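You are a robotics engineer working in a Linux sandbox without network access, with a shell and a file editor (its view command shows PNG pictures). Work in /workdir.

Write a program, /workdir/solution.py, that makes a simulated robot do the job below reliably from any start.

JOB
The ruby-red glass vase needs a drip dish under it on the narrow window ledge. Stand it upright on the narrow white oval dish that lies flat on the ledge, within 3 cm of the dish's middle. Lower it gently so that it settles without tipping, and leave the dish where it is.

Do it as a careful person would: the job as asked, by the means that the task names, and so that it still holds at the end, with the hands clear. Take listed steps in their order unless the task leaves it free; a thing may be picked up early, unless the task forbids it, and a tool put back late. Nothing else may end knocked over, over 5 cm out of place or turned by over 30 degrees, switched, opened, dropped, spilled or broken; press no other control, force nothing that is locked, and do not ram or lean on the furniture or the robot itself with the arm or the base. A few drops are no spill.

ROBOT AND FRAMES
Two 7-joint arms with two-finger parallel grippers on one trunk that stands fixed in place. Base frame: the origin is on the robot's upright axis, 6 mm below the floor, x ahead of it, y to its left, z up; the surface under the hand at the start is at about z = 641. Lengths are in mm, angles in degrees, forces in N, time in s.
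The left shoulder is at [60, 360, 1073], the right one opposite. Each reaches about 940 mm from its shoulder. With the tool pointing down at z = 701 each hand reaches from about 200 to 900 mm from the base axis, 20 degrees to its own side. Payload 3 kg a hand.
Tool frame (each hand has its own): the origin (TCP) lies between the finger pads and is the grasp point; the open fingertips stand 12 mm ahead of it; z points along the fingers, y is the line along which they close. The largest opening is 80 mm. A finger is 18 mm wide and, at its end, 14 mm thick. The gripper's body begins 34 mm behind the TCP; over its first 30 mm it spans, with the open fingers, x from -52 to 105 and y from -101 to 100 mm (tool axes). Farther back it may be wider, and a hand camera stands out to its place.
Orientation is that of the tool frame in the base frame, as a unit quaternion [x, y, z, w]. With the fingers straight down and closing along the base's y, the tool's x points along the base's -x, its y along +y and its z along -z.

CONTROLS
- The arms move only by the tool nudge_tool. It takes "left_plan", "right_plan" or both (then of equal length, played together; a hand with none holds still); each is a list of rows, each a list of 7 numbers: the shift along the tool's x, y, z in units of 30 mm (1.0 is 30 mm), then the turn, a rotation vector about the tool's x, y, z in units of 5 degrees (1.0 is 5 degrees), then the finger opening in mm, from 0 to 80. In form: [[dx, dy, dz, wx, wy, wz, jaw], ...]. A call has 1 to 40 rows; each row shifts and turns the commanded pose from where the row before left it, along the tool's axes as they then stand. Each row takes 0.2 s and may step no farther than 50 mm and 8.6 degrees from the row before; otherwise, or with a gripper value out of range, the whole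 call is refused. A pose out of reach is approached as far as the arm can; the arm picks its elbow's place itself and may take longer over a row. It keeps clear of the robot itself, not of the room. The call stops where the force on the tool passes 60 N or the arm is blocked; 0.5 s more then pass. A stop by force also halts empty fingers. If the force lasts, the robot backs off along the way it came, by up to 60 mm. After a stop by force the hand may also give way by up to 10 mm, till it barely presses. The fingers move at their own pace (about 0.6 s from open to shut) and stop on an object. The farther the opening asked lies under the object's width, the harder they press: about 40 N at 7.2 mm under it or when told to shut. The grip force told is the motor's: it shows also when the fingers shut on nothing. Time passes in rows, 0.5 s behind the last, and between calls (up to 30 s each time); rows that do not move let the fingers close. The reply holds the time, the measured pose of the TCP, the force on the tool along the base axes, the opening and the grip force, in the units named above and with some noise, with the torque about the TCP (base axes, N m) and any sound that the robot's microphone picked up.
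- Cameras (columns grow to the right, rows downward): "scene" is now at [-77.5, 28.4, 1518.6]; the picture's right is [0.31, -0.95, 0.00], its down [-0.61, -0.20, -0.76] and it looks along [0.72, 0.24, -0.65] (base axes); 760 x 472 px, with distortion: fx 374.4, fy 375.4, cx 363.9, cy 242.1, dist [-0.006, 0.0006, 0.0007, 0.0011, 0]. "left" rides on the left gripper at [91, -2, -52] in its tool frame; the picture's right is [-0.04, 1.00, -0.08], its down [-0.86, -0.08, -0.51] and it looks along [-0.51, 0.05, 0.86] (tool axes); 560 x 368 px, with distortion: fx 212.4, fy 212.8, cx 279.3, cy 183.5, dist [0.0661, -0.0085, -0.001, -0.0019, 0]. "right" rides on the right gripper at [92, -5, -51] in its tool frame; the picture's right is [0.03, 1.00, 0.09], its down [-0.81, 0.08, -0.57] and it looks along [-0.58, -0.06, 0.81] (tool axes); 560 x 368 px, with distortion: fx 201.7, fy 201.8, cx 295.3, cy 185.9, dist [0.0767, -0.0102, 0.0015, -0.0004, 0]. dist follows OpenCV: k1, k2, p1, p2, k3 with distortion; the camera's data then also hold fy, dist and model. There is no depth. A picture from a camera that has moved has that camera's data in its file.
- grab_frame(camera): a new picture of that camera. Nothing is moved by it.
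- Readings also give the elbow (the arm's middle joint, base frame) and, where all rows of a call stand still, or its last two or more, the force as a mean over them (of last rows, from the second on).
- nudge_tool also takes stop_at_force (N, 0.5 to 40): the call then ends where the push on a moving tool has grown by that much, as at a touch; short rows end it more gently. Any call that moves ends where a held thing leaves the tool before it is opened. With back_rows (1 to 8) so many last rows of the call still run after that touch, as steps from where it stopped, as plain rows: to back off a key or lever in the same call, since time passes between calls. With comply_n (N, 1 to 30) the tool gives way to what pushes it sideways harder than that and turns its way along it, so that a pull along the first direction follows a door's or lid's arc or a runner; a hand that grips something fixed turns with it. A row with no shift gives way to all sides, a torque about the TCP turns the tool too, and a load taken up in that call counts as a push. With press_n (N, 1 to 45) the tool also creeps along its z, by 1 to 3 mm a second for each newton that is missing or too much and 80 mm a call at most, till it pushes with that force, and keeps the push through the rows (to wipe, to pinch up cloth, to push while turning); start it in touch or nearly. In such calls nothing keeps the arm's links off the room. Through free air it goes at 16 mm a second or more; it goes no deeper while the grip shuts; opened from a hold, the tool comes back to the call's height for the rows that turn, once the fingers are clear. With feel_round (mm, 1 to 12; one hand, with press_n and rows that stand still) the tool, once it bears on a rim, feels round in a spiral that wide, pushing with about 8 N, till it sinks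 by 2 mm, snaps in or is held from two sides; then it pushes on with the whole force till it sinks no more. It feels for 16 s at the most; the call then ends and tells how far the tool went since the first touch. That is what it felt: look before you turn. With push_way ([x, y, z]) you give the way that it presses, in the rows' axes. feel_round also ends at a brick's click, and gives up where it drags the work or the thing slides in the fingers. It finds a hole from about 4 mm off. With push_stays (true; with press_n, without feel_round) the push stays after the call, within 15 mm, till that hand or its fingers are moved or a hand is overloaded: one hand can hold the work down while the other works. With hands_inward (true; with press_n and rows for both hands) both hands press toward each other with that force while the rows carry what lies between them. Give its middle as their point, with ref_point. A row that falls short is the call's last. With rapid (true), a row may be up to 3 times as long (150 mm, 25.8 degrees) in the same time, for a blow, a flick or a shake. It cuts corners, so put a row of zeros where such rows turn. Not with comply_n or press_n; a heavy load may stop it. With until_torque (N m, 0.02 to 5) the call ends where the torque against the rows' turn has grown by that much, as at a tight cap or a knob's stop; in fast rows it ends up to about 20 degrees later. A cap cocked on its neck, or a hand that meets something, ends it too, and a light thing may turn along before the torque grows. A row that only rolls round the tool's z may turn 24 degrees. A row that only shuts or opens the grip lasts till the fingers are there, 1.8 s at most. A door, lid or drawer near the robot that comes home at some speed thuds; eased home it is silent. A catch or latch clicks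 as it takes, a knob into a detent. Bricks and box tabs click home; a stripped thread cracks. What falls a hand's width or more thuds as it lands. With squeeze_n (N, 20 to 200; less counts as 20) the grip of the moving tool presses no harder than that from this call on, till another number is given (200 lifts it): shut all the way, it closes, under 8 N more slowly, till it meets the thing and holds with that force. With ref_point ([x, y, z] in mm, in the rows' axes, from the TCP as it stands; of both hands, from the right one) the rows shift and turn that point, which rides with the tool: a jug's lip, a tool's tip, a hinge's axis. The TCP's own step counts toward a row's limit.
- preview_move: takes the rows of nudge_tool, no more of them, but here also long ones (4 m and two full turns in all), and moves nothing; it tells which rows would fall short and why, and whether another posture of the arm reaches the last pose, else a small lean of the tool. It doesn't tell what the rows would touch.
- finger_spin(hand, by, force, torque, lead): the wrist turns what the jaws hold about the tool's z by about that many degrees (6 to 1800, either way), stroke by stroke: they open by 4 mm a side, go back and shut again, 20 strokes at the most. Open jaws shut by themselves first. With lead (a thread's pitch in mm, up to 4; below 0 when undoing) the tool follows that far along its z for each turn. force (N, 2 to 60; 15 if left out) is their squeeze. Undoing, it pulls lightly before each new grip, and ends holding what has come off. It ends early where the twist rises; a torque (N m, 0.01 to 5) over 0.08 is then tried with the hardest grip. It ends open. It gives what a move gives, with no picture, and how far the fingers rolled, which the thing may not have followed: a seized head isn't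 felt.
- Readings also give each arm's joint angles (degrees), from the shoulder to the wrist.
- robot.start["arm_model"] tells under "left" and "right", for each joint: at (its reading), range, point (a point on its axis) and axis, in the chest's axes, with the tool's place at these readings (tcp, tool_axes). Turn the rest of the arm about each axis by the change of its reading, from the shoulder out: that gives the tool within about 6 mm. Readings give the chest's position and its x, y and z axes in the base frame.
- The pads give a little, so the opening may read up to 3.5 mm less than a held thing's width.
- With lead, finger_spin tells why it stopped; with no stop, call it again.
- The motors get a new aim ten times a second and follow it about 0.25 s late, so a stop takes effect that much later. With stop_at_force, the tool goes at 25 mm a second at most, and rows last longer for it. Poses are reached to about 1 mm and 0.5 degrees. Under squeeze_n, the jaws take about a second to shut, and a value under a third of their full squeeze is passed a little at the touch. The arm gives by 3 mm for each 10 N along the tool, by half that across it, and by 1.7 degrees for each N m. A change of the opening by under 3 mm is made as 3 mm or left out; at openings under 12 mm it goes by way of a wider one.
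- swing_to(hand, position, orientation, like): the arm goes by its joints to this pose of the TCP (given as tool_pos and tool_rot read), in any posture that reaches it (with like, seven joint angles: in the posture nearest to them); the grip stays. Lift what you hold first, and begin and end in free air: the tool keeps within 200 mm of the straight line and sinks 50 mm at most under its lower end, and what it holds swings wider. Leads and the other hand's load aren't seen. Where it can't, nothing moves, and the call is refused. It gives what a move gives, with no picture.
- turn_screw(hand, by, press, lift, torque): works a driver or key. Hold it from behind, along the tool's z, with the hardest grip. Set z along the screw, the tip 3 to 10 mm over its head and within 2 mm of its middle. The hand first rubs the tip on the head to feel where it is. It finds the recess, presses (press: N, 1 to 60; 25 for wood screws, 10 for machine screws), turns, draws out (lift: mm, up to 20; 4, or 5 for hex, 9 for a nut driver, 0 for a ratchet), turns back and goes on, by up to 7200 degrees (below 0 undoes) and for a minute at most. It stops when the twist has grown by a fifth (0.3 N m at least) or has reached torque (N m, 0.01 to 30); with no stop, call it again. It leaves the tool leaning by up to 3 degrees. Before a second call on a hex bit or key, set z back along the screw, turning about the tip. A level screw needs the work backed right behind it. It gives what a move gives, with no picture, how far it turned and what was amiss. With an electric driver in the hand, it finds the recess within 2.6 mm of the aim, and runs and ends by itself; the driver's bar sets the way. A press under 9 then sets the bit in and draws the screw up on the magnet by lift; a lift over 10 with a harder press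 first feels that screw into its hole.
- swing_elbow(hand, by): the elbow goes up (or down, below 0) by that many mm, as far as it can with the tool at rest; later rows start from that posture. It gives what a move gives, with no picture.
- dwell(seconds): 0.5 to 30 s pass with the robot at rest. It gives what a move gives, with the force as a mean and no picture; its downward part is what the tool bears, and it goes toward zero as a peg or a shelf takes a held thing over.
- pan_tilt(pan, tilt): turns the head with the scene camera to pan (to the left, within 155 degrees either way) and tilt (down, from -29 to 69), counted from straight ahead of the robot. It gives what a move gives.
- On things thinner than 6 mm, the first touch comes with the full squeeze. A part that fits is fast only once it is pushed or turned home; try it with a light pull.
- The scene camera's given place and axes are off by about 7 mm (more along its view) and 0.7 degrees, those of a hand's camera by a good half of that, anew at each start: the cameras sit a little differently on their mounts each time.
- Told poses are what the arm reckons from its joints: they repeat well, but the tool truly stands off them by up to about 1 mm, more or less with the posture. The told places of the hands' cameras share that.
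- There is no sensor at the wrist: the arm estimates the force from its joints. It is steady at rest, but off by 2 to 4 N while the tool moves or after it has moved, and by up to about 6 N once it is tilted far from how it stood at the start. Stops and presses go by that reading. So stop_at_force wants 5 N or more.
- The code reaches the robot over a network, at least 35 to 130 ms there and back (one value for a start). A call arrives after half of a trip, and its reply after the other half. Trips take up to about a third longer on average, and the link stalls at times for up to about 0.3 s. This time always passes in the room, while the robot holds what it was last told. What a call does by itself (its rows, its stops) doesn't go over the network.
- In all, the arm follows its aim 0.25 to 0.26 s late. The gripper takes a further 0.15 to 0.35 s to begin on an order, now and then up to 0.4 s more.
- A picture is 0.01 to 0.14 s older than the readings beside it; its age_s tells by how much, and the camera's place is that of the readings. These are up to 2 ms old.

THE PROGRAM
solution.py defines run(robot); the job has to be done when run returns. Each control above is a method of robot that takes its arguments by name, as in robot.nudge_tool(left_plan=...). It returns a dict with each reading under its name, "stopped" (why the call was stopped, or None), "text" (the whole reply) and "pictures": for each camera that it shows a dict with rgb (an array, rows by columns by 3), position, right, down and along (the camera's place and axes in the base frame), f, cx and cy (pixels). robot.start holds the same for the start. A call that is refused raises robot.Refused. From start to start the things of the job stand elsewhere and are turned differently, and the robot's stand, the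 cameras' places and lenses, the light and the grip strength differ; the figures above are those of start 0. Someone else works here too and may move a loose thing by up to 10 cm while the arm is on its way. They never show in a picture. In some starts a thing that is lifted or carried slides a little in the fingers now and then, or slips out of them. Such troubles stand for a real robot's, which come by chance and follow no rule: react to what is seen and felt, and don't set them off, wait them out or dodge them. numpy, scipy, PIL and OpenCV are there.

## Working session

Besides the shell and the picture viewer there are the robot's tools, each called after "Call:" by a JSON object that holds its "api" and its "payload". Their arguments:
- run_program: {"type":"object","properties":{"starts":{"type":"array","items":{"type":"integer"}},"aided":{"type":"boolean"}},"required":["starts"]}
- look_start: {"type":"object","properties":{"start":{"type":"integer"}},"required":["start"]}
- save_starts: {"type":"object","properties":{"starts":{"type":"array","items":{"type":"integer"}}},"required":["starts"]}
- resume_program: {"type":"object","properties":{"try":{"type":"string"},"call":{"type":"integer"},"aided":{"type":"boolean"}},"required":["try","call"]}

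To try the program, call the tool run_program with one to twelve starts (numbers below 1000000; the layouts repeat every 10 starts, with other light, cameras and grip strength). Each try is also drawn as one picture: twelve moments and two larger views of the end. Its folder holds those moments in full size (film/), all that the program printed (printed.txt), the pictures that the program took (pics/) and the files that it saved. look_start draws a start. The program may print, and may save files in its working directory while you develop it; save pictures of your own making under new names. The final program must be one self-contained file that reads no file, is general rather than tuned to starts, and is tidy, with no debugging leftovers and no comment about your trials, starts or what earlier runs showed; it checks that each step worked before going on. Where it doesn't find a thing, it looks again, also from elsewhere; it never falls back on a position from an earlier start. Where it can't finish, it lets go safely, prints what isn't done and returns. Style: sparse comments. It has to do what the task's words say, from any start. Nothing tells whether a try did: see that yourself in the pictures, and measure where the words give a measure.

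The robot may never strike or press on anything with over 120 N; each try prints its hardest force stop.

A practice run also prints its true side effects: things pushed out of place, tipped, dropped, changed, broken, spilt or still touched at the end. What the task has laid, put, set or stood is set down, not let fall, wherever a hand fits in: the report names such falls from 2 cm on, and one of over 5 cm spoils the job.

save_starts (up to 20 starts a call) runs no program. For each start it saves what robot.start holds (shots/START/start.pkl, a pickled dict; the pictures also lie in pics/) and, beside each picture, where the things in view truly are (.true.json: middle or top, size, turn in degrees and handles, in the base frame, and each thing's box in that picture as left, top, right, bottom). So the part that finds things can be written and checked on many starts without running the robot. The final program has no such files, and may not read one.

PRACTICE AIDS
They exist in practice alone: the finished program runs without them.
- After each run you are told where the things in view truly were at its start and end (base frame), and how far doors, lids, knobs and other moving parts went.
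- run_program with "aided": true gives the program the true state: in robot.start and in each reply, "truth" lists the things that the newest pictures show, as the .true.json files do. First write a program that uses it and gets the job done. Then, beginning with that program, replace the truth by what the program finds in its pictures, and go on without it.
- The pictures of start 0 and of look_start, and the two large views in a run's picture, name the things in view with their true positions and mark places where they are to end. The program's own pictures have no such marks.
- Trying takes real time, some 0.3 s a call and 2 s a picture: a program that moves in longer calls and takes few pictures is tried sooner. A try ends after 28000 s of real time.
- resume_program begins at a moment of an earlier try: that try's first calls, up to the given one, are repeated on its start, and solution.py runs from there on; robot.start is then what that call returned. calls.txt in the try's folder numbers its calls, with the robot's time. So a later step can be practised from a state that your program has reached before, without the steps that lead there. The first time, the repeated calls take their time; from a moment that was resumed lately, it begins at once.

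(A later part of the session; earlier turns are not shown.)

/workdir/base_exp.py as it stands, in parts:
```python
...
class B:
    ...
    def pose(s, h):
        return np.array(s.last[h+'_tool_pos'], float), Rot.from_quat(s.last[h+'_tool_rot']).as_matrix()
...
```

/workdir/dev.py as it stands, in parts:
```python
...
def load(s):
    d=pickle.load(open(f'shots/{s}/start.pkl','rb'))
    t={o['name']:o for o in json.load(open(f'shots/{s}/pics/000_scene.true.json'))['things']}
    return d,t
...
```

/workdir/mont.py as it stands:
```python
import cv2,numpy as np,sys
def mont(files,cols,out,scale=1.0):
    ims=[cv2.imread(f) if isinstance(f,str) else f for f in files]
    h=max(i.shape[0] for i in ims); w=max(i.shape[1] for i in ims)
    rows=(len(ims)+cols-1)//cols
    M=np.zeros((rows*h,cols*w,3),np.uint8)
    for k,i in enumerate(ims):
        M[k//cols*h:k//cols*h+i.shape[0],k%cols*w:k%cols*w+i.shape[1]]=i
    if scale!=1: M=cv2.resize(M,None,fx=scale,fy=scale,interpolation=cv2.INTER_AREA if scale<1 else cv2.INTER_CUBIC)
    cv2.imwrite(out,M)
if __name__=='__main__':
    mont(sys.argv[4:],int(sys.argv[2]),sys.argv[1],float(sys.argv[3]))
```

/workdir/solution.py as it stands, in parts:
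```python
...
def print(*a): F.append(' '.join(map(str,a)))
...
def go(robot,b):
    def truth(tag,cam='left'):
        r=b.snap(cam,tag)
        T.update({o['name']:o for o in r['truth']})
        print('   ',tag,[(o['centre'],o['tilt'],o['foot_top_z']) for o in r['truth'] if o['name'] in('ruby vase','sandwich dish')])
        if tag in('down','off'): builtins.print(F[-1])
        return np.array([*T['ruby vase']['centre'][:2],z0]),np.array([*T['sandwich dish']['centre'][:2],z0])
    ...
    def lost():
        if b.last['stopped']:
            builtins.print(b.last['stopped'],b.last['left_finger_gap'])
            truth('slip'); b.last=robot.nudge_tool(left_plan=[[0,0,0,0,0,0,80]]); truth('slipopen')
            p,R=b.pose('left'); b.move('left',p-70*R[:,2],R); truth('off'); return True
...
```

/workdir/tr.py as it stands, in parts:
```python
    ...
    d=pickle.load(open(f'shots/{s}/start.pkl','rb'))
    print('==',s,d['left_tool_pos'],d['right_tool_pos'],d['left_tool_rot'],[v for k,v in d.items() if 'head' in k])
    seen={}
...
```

View /workdir/v/a.jpg

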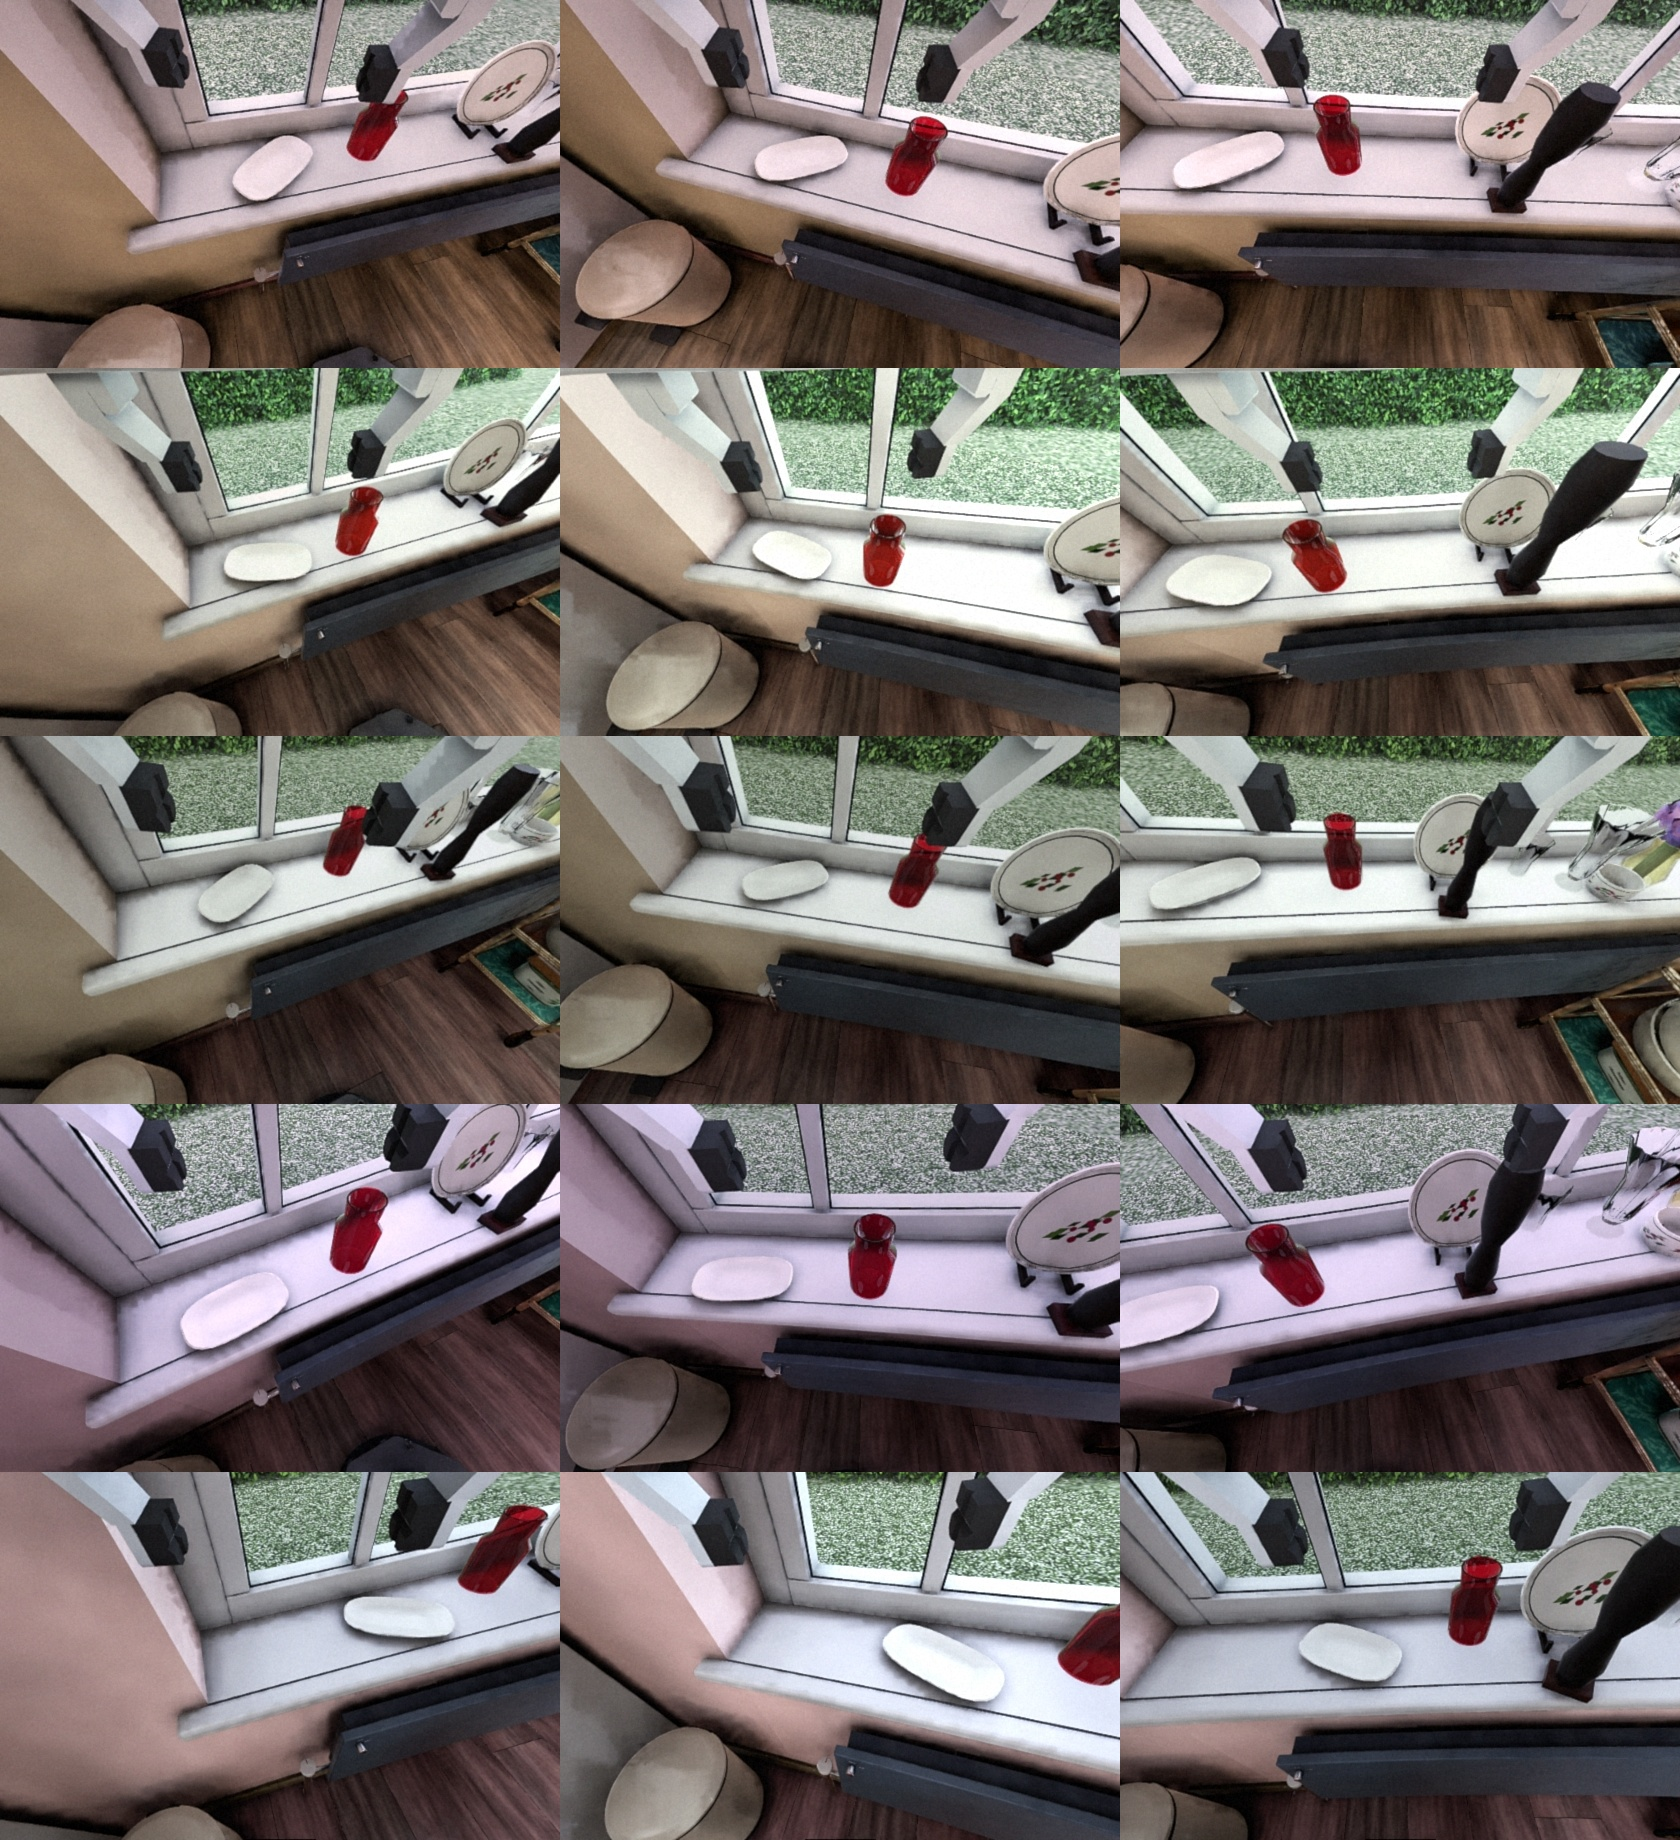

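View /workdir/v/b.jpg

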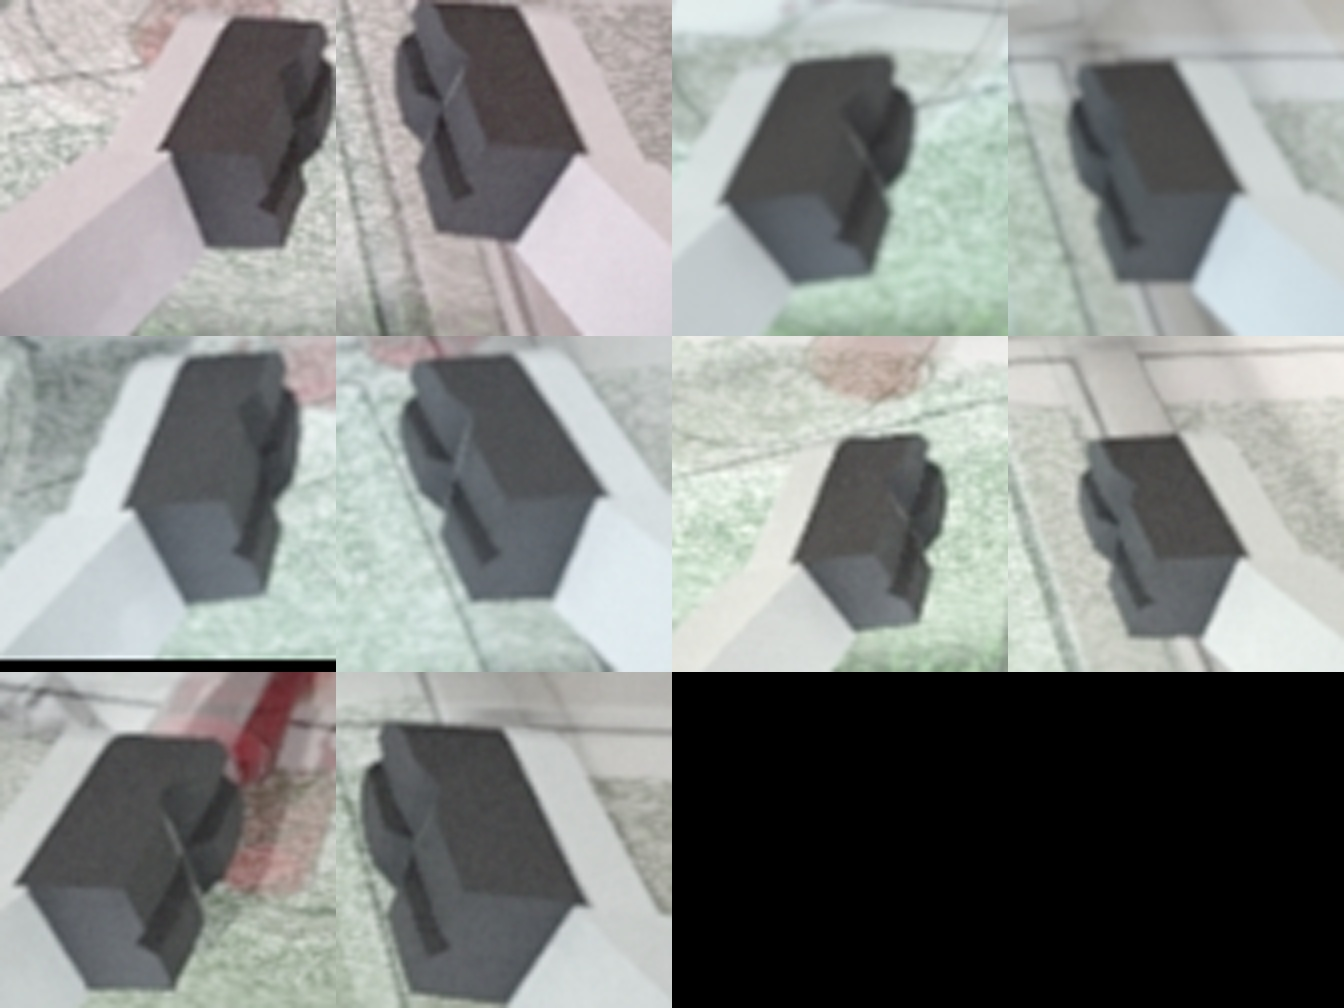

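```bash
cd /workdir; mkdir -p src; cat > src/a_core.py <<'E'
"""Stand the ruby vase on the oval dish on the window ledge.

The left hand does the job and its camera does the looking. Lengths are in mm, angles in degrees.
"""
from dataclasses import dataclass, replace
from itertools import product

import cv2
import numpy as np
from scipy import ndimage
from scipy.optimize import least_squares, minimize
from scipy.spatial.transform import Rotation

UP = np.array([0.0, 0.0, 1.0])

VASE_PROFILE = ((0.0, 35.0), (81.0, 38.0), (97.0, 26.0), (135.0, 28.5))  # height, radius
DISH_HALF, DISH_RIM, DISH_FLOOR = (49.0, 91.0), 20.0, 5.0
DISH_SQUARENESS = 3.2
PAD = ((8.7, 0.5, -5.5), (8.7, 10.5, -5.5), (8.7, 10.5, 11.5), (8.7, 0.5, 11.5))


# ---------------------------------------------------------------- geometry

def unit(v):
    return v / np.maximum(np.linalg.norm(v, axis=-1, keepdims=True), 1e-9)


def turned(vector):
    return Rotation.from_rotvec(np.radians(vector)).as_matrix()


def turn_of(axes):
    return np.degrees(Rotation.from_matrix(axes).as_rotvec())


def grid(xs, ys, zs):
    return np.stack(np.meshgrid(xs, ys, zs, indexing="ij"), -1).astype(float)


def ring(radius, height, count=48):
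    a = np.linspace(0, 2 * np.pi, count, endpoint=False)
    return np.column_stack([radius * np.cos(a), radius * np.sin(a), np.full(count, height)])


@dataclass
class Pose:
    at: np.ndarray
    axes: np.ndarray

    def place(self, points):
        return np.asarray(points, float) @ self.axes.T + self.at

    def local(self, points):
        return (np.asarray(points, float) - self.at) @ self.axes

    def __matmul__(self, other):
        return Pose(self.place(other.at), self.axes @ other.axes)

    def inverse(self):
        return Pose(-self.at @ self.axes, self.axes.T)

    def shifted(self, by):
        return Pose(self.at + by, self.axes)

    def backed(self, by):
        return self.shifted(-by * self.axes[:, 2])

    def toward(self, other, share):
        turn = turn_of(self.axes.T @ other.axes)
        return Pose(self.at + share * (other.at - self.at), self.axes @ turned(share * turn))

    def steps_to(self, other, length, angle):
        count = max(np.linalg.norm(other.at - self.at) / length,
                    np.linalg.norm(turn_of(self.axes.T @ other.axes)) / angle, 1)
        return [self.toward(other, s) for s in np.linspace(0, 1, int(np.ceil(count)) + 1)[1:]]

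    @property
    def tilt(self):
        return np.degrees(np.arccos(np.clip(self.axes[2, 2], -1, 1)))


def level(at, yaw=0.0):
    return Pose(np.array(at, float), turned(yaw * UP))


def attitude(lean, heading):
    """Tool axes for fingers that close level and lean from straight down toward the heading."""
    return turned(heading * UP) @ turned([0, 180 - lean, 0])


def vase_parts():
    rings = [ring(radius, height) for height, radius in VASE_PROFILE]
    return [np.vstack(pair) for pair in zip(rings, rings[1:])]


def dish_parts():
    rim = ring(1.0, DISH_RIM, 72)
    rim[:, :2] *= DISH_HALF / np.linalg.norm(rim[:, :2], DISH_SQUARENESS, axis=1, keepdims=True)
    return [rim]


def pad_parts(gap):
    return [np.array([(sx * x, sy * (gap / 2 + y), z) for x, y, z in PAD for sx in (-1, 1)]) for sy in (-1, 1)]


def finger_parts(gap):
    sections = [grid((-w, w), (gap / 2 + a, gap / 2 + b), [z]).reshape(-1, 3)
                for w, a, b, z in ((10, -1, 16, 13), (10, -1, 17, -7), (12, 8, 29, -26), (12, 0, 29, -36))]
    return [np.vstack(pair) * (1, side, 1) for pair in zip(sections, sections[1:]) for side in (-1, 1)]


@dataclass
class Body:
    """A thing made of convex parts, and the kind of picture in which its outline shows best."""
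    parts: list
    layer: str
    pose: Pose
    scale: float = 1.0

    def place(self, points):
        return self.pose.place(np.asarray(points, float) * self.scale)

    def placed_parts(self):
        return [self.place(part) for part in self.parts]


# ---------------------------------------------------------------- pictures

class View:
    """A hand camera picture. All views share `mount`, the camera's error in place and aim."""

    def __init__(self, picture, tool, gap, mount):
        self.picture, self.tool, self.gap, self.mount = picture, tool, gap, mount
        self.camera = Pose(np.array(picture["position"], float),
                           np.column_stack([picture[k] for k in ("right", "down", "along")]))
        rgb = np.asarray(picture["rgb"], np.float32)
        rgb = cv2.GaussianBlur(rgb / np.percentile(rgb, 92, axis=(0, 1)).clip(1).astype(np.float32), (0, 0), 0.6)
        red, green, blue = np.moveaxis(rgb, -1, 0)
        self.grey = rgb.mean(-1)
        self.dark = -self.grey
        self.ruby = red - 1.5 * green
        self.warmth = (red - (green + blue) / 2) / (self.grey + 0.1)
        self.seams = cv2.morphologyEx(self.grey, cv2.MORPH_BLACKHAT, np.ones((7, 7), np.uint8))
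        is_red = cv2.GaussianBlur((red - green) / (red + green + 0.1), (0, 0), 0.8) > 0.3
        self.blobs = ndimage.label(ndimage.binary_fill_holes(ndimage.binary_closing(is_red, iterations=2)))[0]

    def project(self, points, mount=None):
        mount = self.mount if mount is None else mount
        q = (self.camera.local(points) - mount[:3]) @ turned(mount[3:])
        depth = np.maximum(q[..., 2], 5.0)
        x, y = q[..., 0] / depth, q[..., 1] / depth
        c = self.picture
        k1, k2, p1, p2, k3 = c.get("dist", np.zeros(5))
        r2 = np.minimum(x * x + y * y, 4.0)
        gain, near = 1 + r2 * (k1 + r2 * (k2 + r2 * k3)), r2 < 4.0
        u = x * gain + near * (2 * p1 * x * y + p2 * (r2 + 2 * x * x))
        v = y * gain + near * (2 * p2 * x * y + p1 * (r2 + 2 * y * y))
        return np.stack([c["f"] * u + c["cx"], c.get("fy", c["f"]) * v + c["cy"]], -1)

    def point_at(self, pixel, height):
        c = self.picture
        lens = np.array([[c["f"], 0, c["cx"]], [0, c.get("fy", c["f"]), c["cy"]], [0, 0, 1]], float)
        flat = cv2.undistortPoints(np.array([[pixel]], float), lens, np.array(c.get("dist", np.zeros(5)), float))
        ray = self.camera.axes @ turned(self.mount[3:]) @ np.append(flat, 1)
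        eye = self.camera.place(self.mount[:3])
        return eye + ray * (height - eye[2]) / min(ray[2], -1e-3)

    def mask(self, parts, grow=0):
        mask = np.zeros(self.grey.shape, np.uint8)
        for part in parts:
            corners = np.round(self.project(part).clip(-5000, 5000) * 16).astype(np.int32)
            cv2.fillConvexPoly(mask, cv2.convexHull(corners), 1, shift=4)
        return cv2.dilate(mask, np.ones((2 * grow + 1,) * 2, np.uint8)) > 0

    def unhidden(self, screens=()):
        """The pixels that neither the fingers nor the given bodies cover."""
        parts = [self.tool.place(part) for part in finger_parts(self.gap)]
        parts += [part for body in screens for part in body.placed_parts()]
        return (~self.mask(parts, grow=3)).astype(np.float32)


def sample(image, pixels):
    return ndimage.map_coordinates(image, [pixels[..., 1], pixels[..., 0]], order=1, cval=0.0)


def outline(view, body, spacing=4.0):
    """Points of the body on its outline, and their outward normals in the picture."""
    points, normals = [], []
    pixels = [view.project(part) for part in body.placed_parts()]
    hulls = [cv2.convexHull(p.astype(np.float32), returnPoints=False)[:, 0] for p in pixels]
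    sides = [np.roll(p[h], -1, 0) - p[h] for p, h in zip(pixels, hulls)]
    outward = [unit(s[:, ::-1] * (1, -1)) for s in sides]
    for i, part in enumerate(body.parts):
        run = np.append(0, np.cumsum(np.linalg.norm(sides[i], axis=1)))
        stops = np.arange(0, run[-1], max(spacing, run[-1] / 150))
        loop = part[np.append(hulls[i], hulls[i][0])]
        found = np.column_stack([np.interp(stops, run, column) for column in loop.T])
        seen = view.project(body.place(found))
        normal = outward[i][np.searchsorted(run, stops, "right") - 1]
        keep = np.ones(len(found), bool)
        for j in set(range(len(hulls))) - {i}:
            beyond = (seen + 1.5 * normal) @ outward[j].T - np.sum(pixels[j][hulls[j]] * outward[j], 1)
            keep &= beyond.max(1) > 1.0
        points.append(found[keep])
        normals.append(normal[keep])
    return np.vstack(points), np.vstack(normals)


@dataclass
class Edges:
    """Points of a body and the picture edges that they were matched with."""
    view: View
    points: np.ndarray
    normals: np.ndarray
    pixels: np.ndarray
    weights: np.ndarray

    def misses(self, body, mount=None):
        return np.sum((self.view.project(body.place(self.points), mount) - self.pixels) * self.normals, 1)


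def match_edges(view, body, reach, screens=()):
    points, normals = outline(view, body)
    seen = view.project(body.place(points))
    free = view.unhidden(screens) if body.layer != "dark" else np.ones_like(view.grey)
    keep = np.all([sample(free, seen + d * normals) > 0.99 for d in (-3, 0, 3)], axis=0)
    points, normals, seen = points[keep], normals[keep], seen[keep]
    offsets = np.arange(-reach - 1.5, reach + 1.6, 0.5)
    line = seen[:, None] + offsets[:, None] * normals[:, None]
    along = (normals[:, ::-1] * (1, -1))[:, None]
    profile = np.mean([sample(getattr(view, body.layer), line + d * along) for d in (-1.3, 0, 1.3)], axis=0)
    usable = ndimage.minimum_filter1d(sample(free, line), 7, axis=1)[:, 2:-2] > 0.99
    fall = (profile[:, :-4] - profile[:, 4:]) * usable
    offsets = offsets[2:-2]
    peaks = (fall[:, 1:-1] >= fall[:, :-2]) & (fall[:, 1:-1] > fall[:, 2:])
    merit = peaks * fall[:, 1:-1].clip(0) * np.exp(-(offsets[1:-1] / reach) ** 2)
    rows, best = np.arange(len(fall)), merit.argmax(1) + 1
    before, peak, after = (fall[rows, best + d] for d in (-1, 0, 1))
    shift = offsets[best] + (0.25 * (after - before) / np.maximum(2 * peak - before - after, 1e-6)).clip(-0.5, 0.5)
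    weights = ((peak - 0.02) / 0.08).clip(0, 1) * (merit.max(1, initial=0) > 0)
    return Edges(view, points, normals, seen + shift[:, None] * normals, weights)
E
cat > shapefit.py <<'E'
import sys; sys.path.insert(0,'src')
import a_core as S, pickle, numpy as np
from a_core import *
np.set_printoptions(precision=2,suppress=True,linewidth=200)
def views(run):
    L=pickle.load(open(f'runs/{run}/log.pkl','rb')); m=np.zeros(6); out=[]
    for e in L:
        if e['cam']!='left': continue
        st=e['state']; v=View(e['pic'],Pose(np.array(st['left_tool_pos']),Rotation.from_quat(st['left_tool_rot']).as_matrix()),st['left_finger_gap'],m)
        v.tag=e['tag']; v.T={o['name']:o for o in e['truth']}; out.append(v)
    return out
def bodies(v):
    a,d=v.T['ruby vase'],v.T['sandwich dish']
    za=(a['centre'][2]+sum(a['foot_top_z']))/3-67.6; zd=(d['centre'][2]+sum(d['foot_top_z']))/3-10.1
    return Body(vase_parts(),'ruby',level([*a['centre'][:2],za])),Body(dish_parts(),'grey',level([*d['centre'][:2],zd],d['yaw']))
if __name__=='__main__':
  runs=[f'004_start{s}' for s in range(20,30)]
  V=[[v for v in views(r) if v.tag in('survey','far','near','at','mid','over') and 'sandwich dish' in v.T] for r in runs]
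  for it,reach in enumerate((8,5,3,2.5,2.5)):
    E=[]
    for k,vs in enumerate(V):
        for v in vs:
            a,d=bodies(v)
            if v.gap>70: E.append((k,0,a,match_edges(v,a,reach)))
            E.append((k,1,d,match_edges(v,d,reach,[a])))
    H=np.array(S.VASE_PROFILE)
    def res(x):
        out=[]
        for k,kind,b,e in E:
            P=e.points.copy()
            if kind==0:
                z=P[:,2].copy(); P[:,:2]*=(1+np.interp(z,H[:,0],x[0:4])/np.interp(z,H[:,0],H[:,1]))[:,None]; P[:,2]+=np.interp(z,H[:,0],[0,*x[4:7]])
            else:
                u=P[:,:2]/S.DISH_HALF; u/=np.linalg.norm(u,S.DISH_SQUARENESS+x[10]*.1,axis=1,keepdims=True)
                P[:,:2]=u*(S.DISH_HALF+x[7:9]); P[:,2]+=x[9]+x[11]*u[:,1]**2*FREE; P[:,:2]+=x[12:14]*FREE
            m=x[14+8*k:22+8*k]
            out.append((replace(e,points=P).misses(b,m[:6])+m[6+kind])*e.weights)
        out.append(x[14:]*np.tile([.1,.1,.1,1,1,1,8,8],len(V))); out.append(x[:14]*.01)
        return np.concatenate(out)
    FREE=it==4
    x0=np.r_[np.zeros(14),np.concatenate([np.r_[vs[0].mount,0,0] for vs in V])]
    r=least_squares(res,x0,loss='soft_l1',f_scale=.5,max_nfev=6); x=r.x
    for k,vs in enumerate(V): vs[0].mount[:]=x[14+8*k:20+8*k]
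    H[:,1]+=x[:4]; H[1:,0]+=x[4:7]; S.VASE_PROFILE=H; S.DISH_HALF=S.DISH_HALF+x[7:9]; S.DISH_RIM+=x[9]; S.DISH_SQUARENESS+=x[10]*.1
    print(it,np.median(abs(r.fun)),H.tolist(),S.DISH_HALF,S.DISH_RIM,S.DISH_SQUARENESS,x[11:14],flush=True)
  print(x[14:].reshape(-1,8))
  pickle.dump({r:vs[0].mount for r,vs in zip(runs,V)},open('mounts.pkl','wb'))
E
time python3 shapefit.py
```

```text
0 0.40732334041412077 [[0.0, 35.13274926152975], [80.30377082952883, 37.436476957224215], [99.88542645650206, 25.64144160217148], [136.90227104271563, 27.639111242568692]] [49.75 91.74] 18.874562718221263 2.8928588984755335 [0. 0. 0.]
1 0.3330063839120796 [[0.0, 35.429755904502215], [79.83431941434424, 37.81460793637135], [100.42722418501478, 25.85781750294633], [137.02488248950124, 28.22937293897541]] [49.89 92.07] 18.99628304628027 2.9328450896803844 [ 0. -0. -0.]
2 0.3157041442742 [[0.0, 35.4558029915562], [80.34803518004173, 37.87584948518912], [100.40387637043122, 25.84499388469417], [136.97918606796622, 28.40198919115432]] [49.92 92.09] 19.04274204321437 2.9321804369837783 [-0.  0. -0.]
3 0.3077345902484532 [[0.0, 35.47042967985492], [80.59014017712369, 37.882303773257554], [100.32433995090115, 25.840790155847106], [136.92014042573504, 28.433224111054617]] [49.93 92.09] 18.98203288627334 2.9324248437388434 [ 0.  0. -0.]
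4 0.2986420357181828 [[0.0, 35.41635501577297], [80.72637297442593, 37.82535259900286], [100.09484080174529, 25.792034851585004], [136.71984897304114, 28.424860755526797]] [49.94 92.12] 18.900022405255143 2.9317651936608025 [-0.26  0.3   0.18]
[[-2.78  3.66 -8.16 -0.14  0.21 -0.03 -0.59  0.21]
 [ 3.46  4.77  2.46 -0.04  0.07 -0.23 -0.84  0.25]
 [-2.7   5.54 -2.95 -0.13  0.44  0.39 -0.73  0.15]
 [-0.4  -0.7  -3.1  -0.19 -0.01  0.17 -0.7   0.07]
 [ 3.09  3.66  1.27 -0.05  0.11 -0.07 -0.43  0.13]
 [-2.89  4.7  -0.31 -0.17  0.43 -0.01 -0.79  0.06]
 [-2.06  4.21  6.49  0.   -0.16 -0.21 -0.31  0.22]
 [ 3.8   2.    3.86  0.55  0.21  0.24 -0.26  0.13]
 [-4.58  3.77  9.83  0.07  0.45  0.53 -0.4   0.14]
 [ 0.83 -0.05 -1.16  0.39 -0.22 -0.2  -0.51  0.  ]]
real	0m31.645s
user	0m35.998s
sys	0m0.648s
```

```bash
cd /workdir; sed -i 's/^VASE_PROFILE = .*/VASE_PROFILE = ((0.0, 35.4), (80.5, 37.8), (99.5, 25.8), (136.0, 28.4))  # height, radius/; s/^DISH_HALF, DISH_RIM, DISH_FLOOR = .*/DISH_HALF, DISH_RIM, DISH_FLOOR = (50.0, 92.0), 19.0, 5.0/; s/^DISH_SQUARENESS = .*/DISH_SQUARENESS = 2.95/' src/a_core.py
cat > ov.py <<'E'
from shapefit import *
from mont import mont
def draw(v,items,k=3,crop=None,gamma=1):
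    im=cv2.resize((255*(np.asarray(v.picture['rgb'])[...,::-1]/255)**gamma).astype(np.uint8),None,fx=k,fy=k,interpolation=cv2.INTER_CUBIC)
    for b,e in items:
        for p,q,w in zip(v.project(b.place(e.points)),e.pixels,e.weights):
            cv2.circle(im,tuple(((p+.5)*k).astype(int)),1,(0,255,0),-1)
            if w>.3: cv2.circle(im,tuple(((q+.5)*k).astype(int)),1,(255,80,0),-1)
    if crop is not None:
        im=np.pad(im,((400,400),(400,400),(0,0))); c=(np.array(crop[0])*k).astype(int)+400; r=crop[1]*k
        im=im[c[1]-r:c[1]+r,c[0]-r:c[0]+r]
    return im
if __name__=='__main__':
  M=pickle.load(open('mounts.pkl','rb')); ims=[]; im2=[]
  for s in (21,22,24,26,28,29):
    r=f'004_start{s}'; vs=views(r); vs[0].mount[:]=M[r]
    v=vs[1]; b=Body(pad_parts(v.gap),'dark',v.tool); e=match_edges(v,b,4)
    for y in (-46,46): im2.append(draw(v,[(b,e)],5,(v.project(v.tool.place([2,y,3])),42),.6))
    if s in(22,28):
      for v in vs:
        if v.tag in('far','at','mid'):
            a,d=bodies(v); ims.append(draw(v,[(a,match_edges(v,a,3)),(d,match_edges(v,d,3,[a]))],2)[:,200:])
  mont(ims,2,'v/a.jpg'); mont(im2,4,'v/b.jpg')
E
python3 ov.py
```

```text
(no output)
```

View /workdir/v/a.jpg

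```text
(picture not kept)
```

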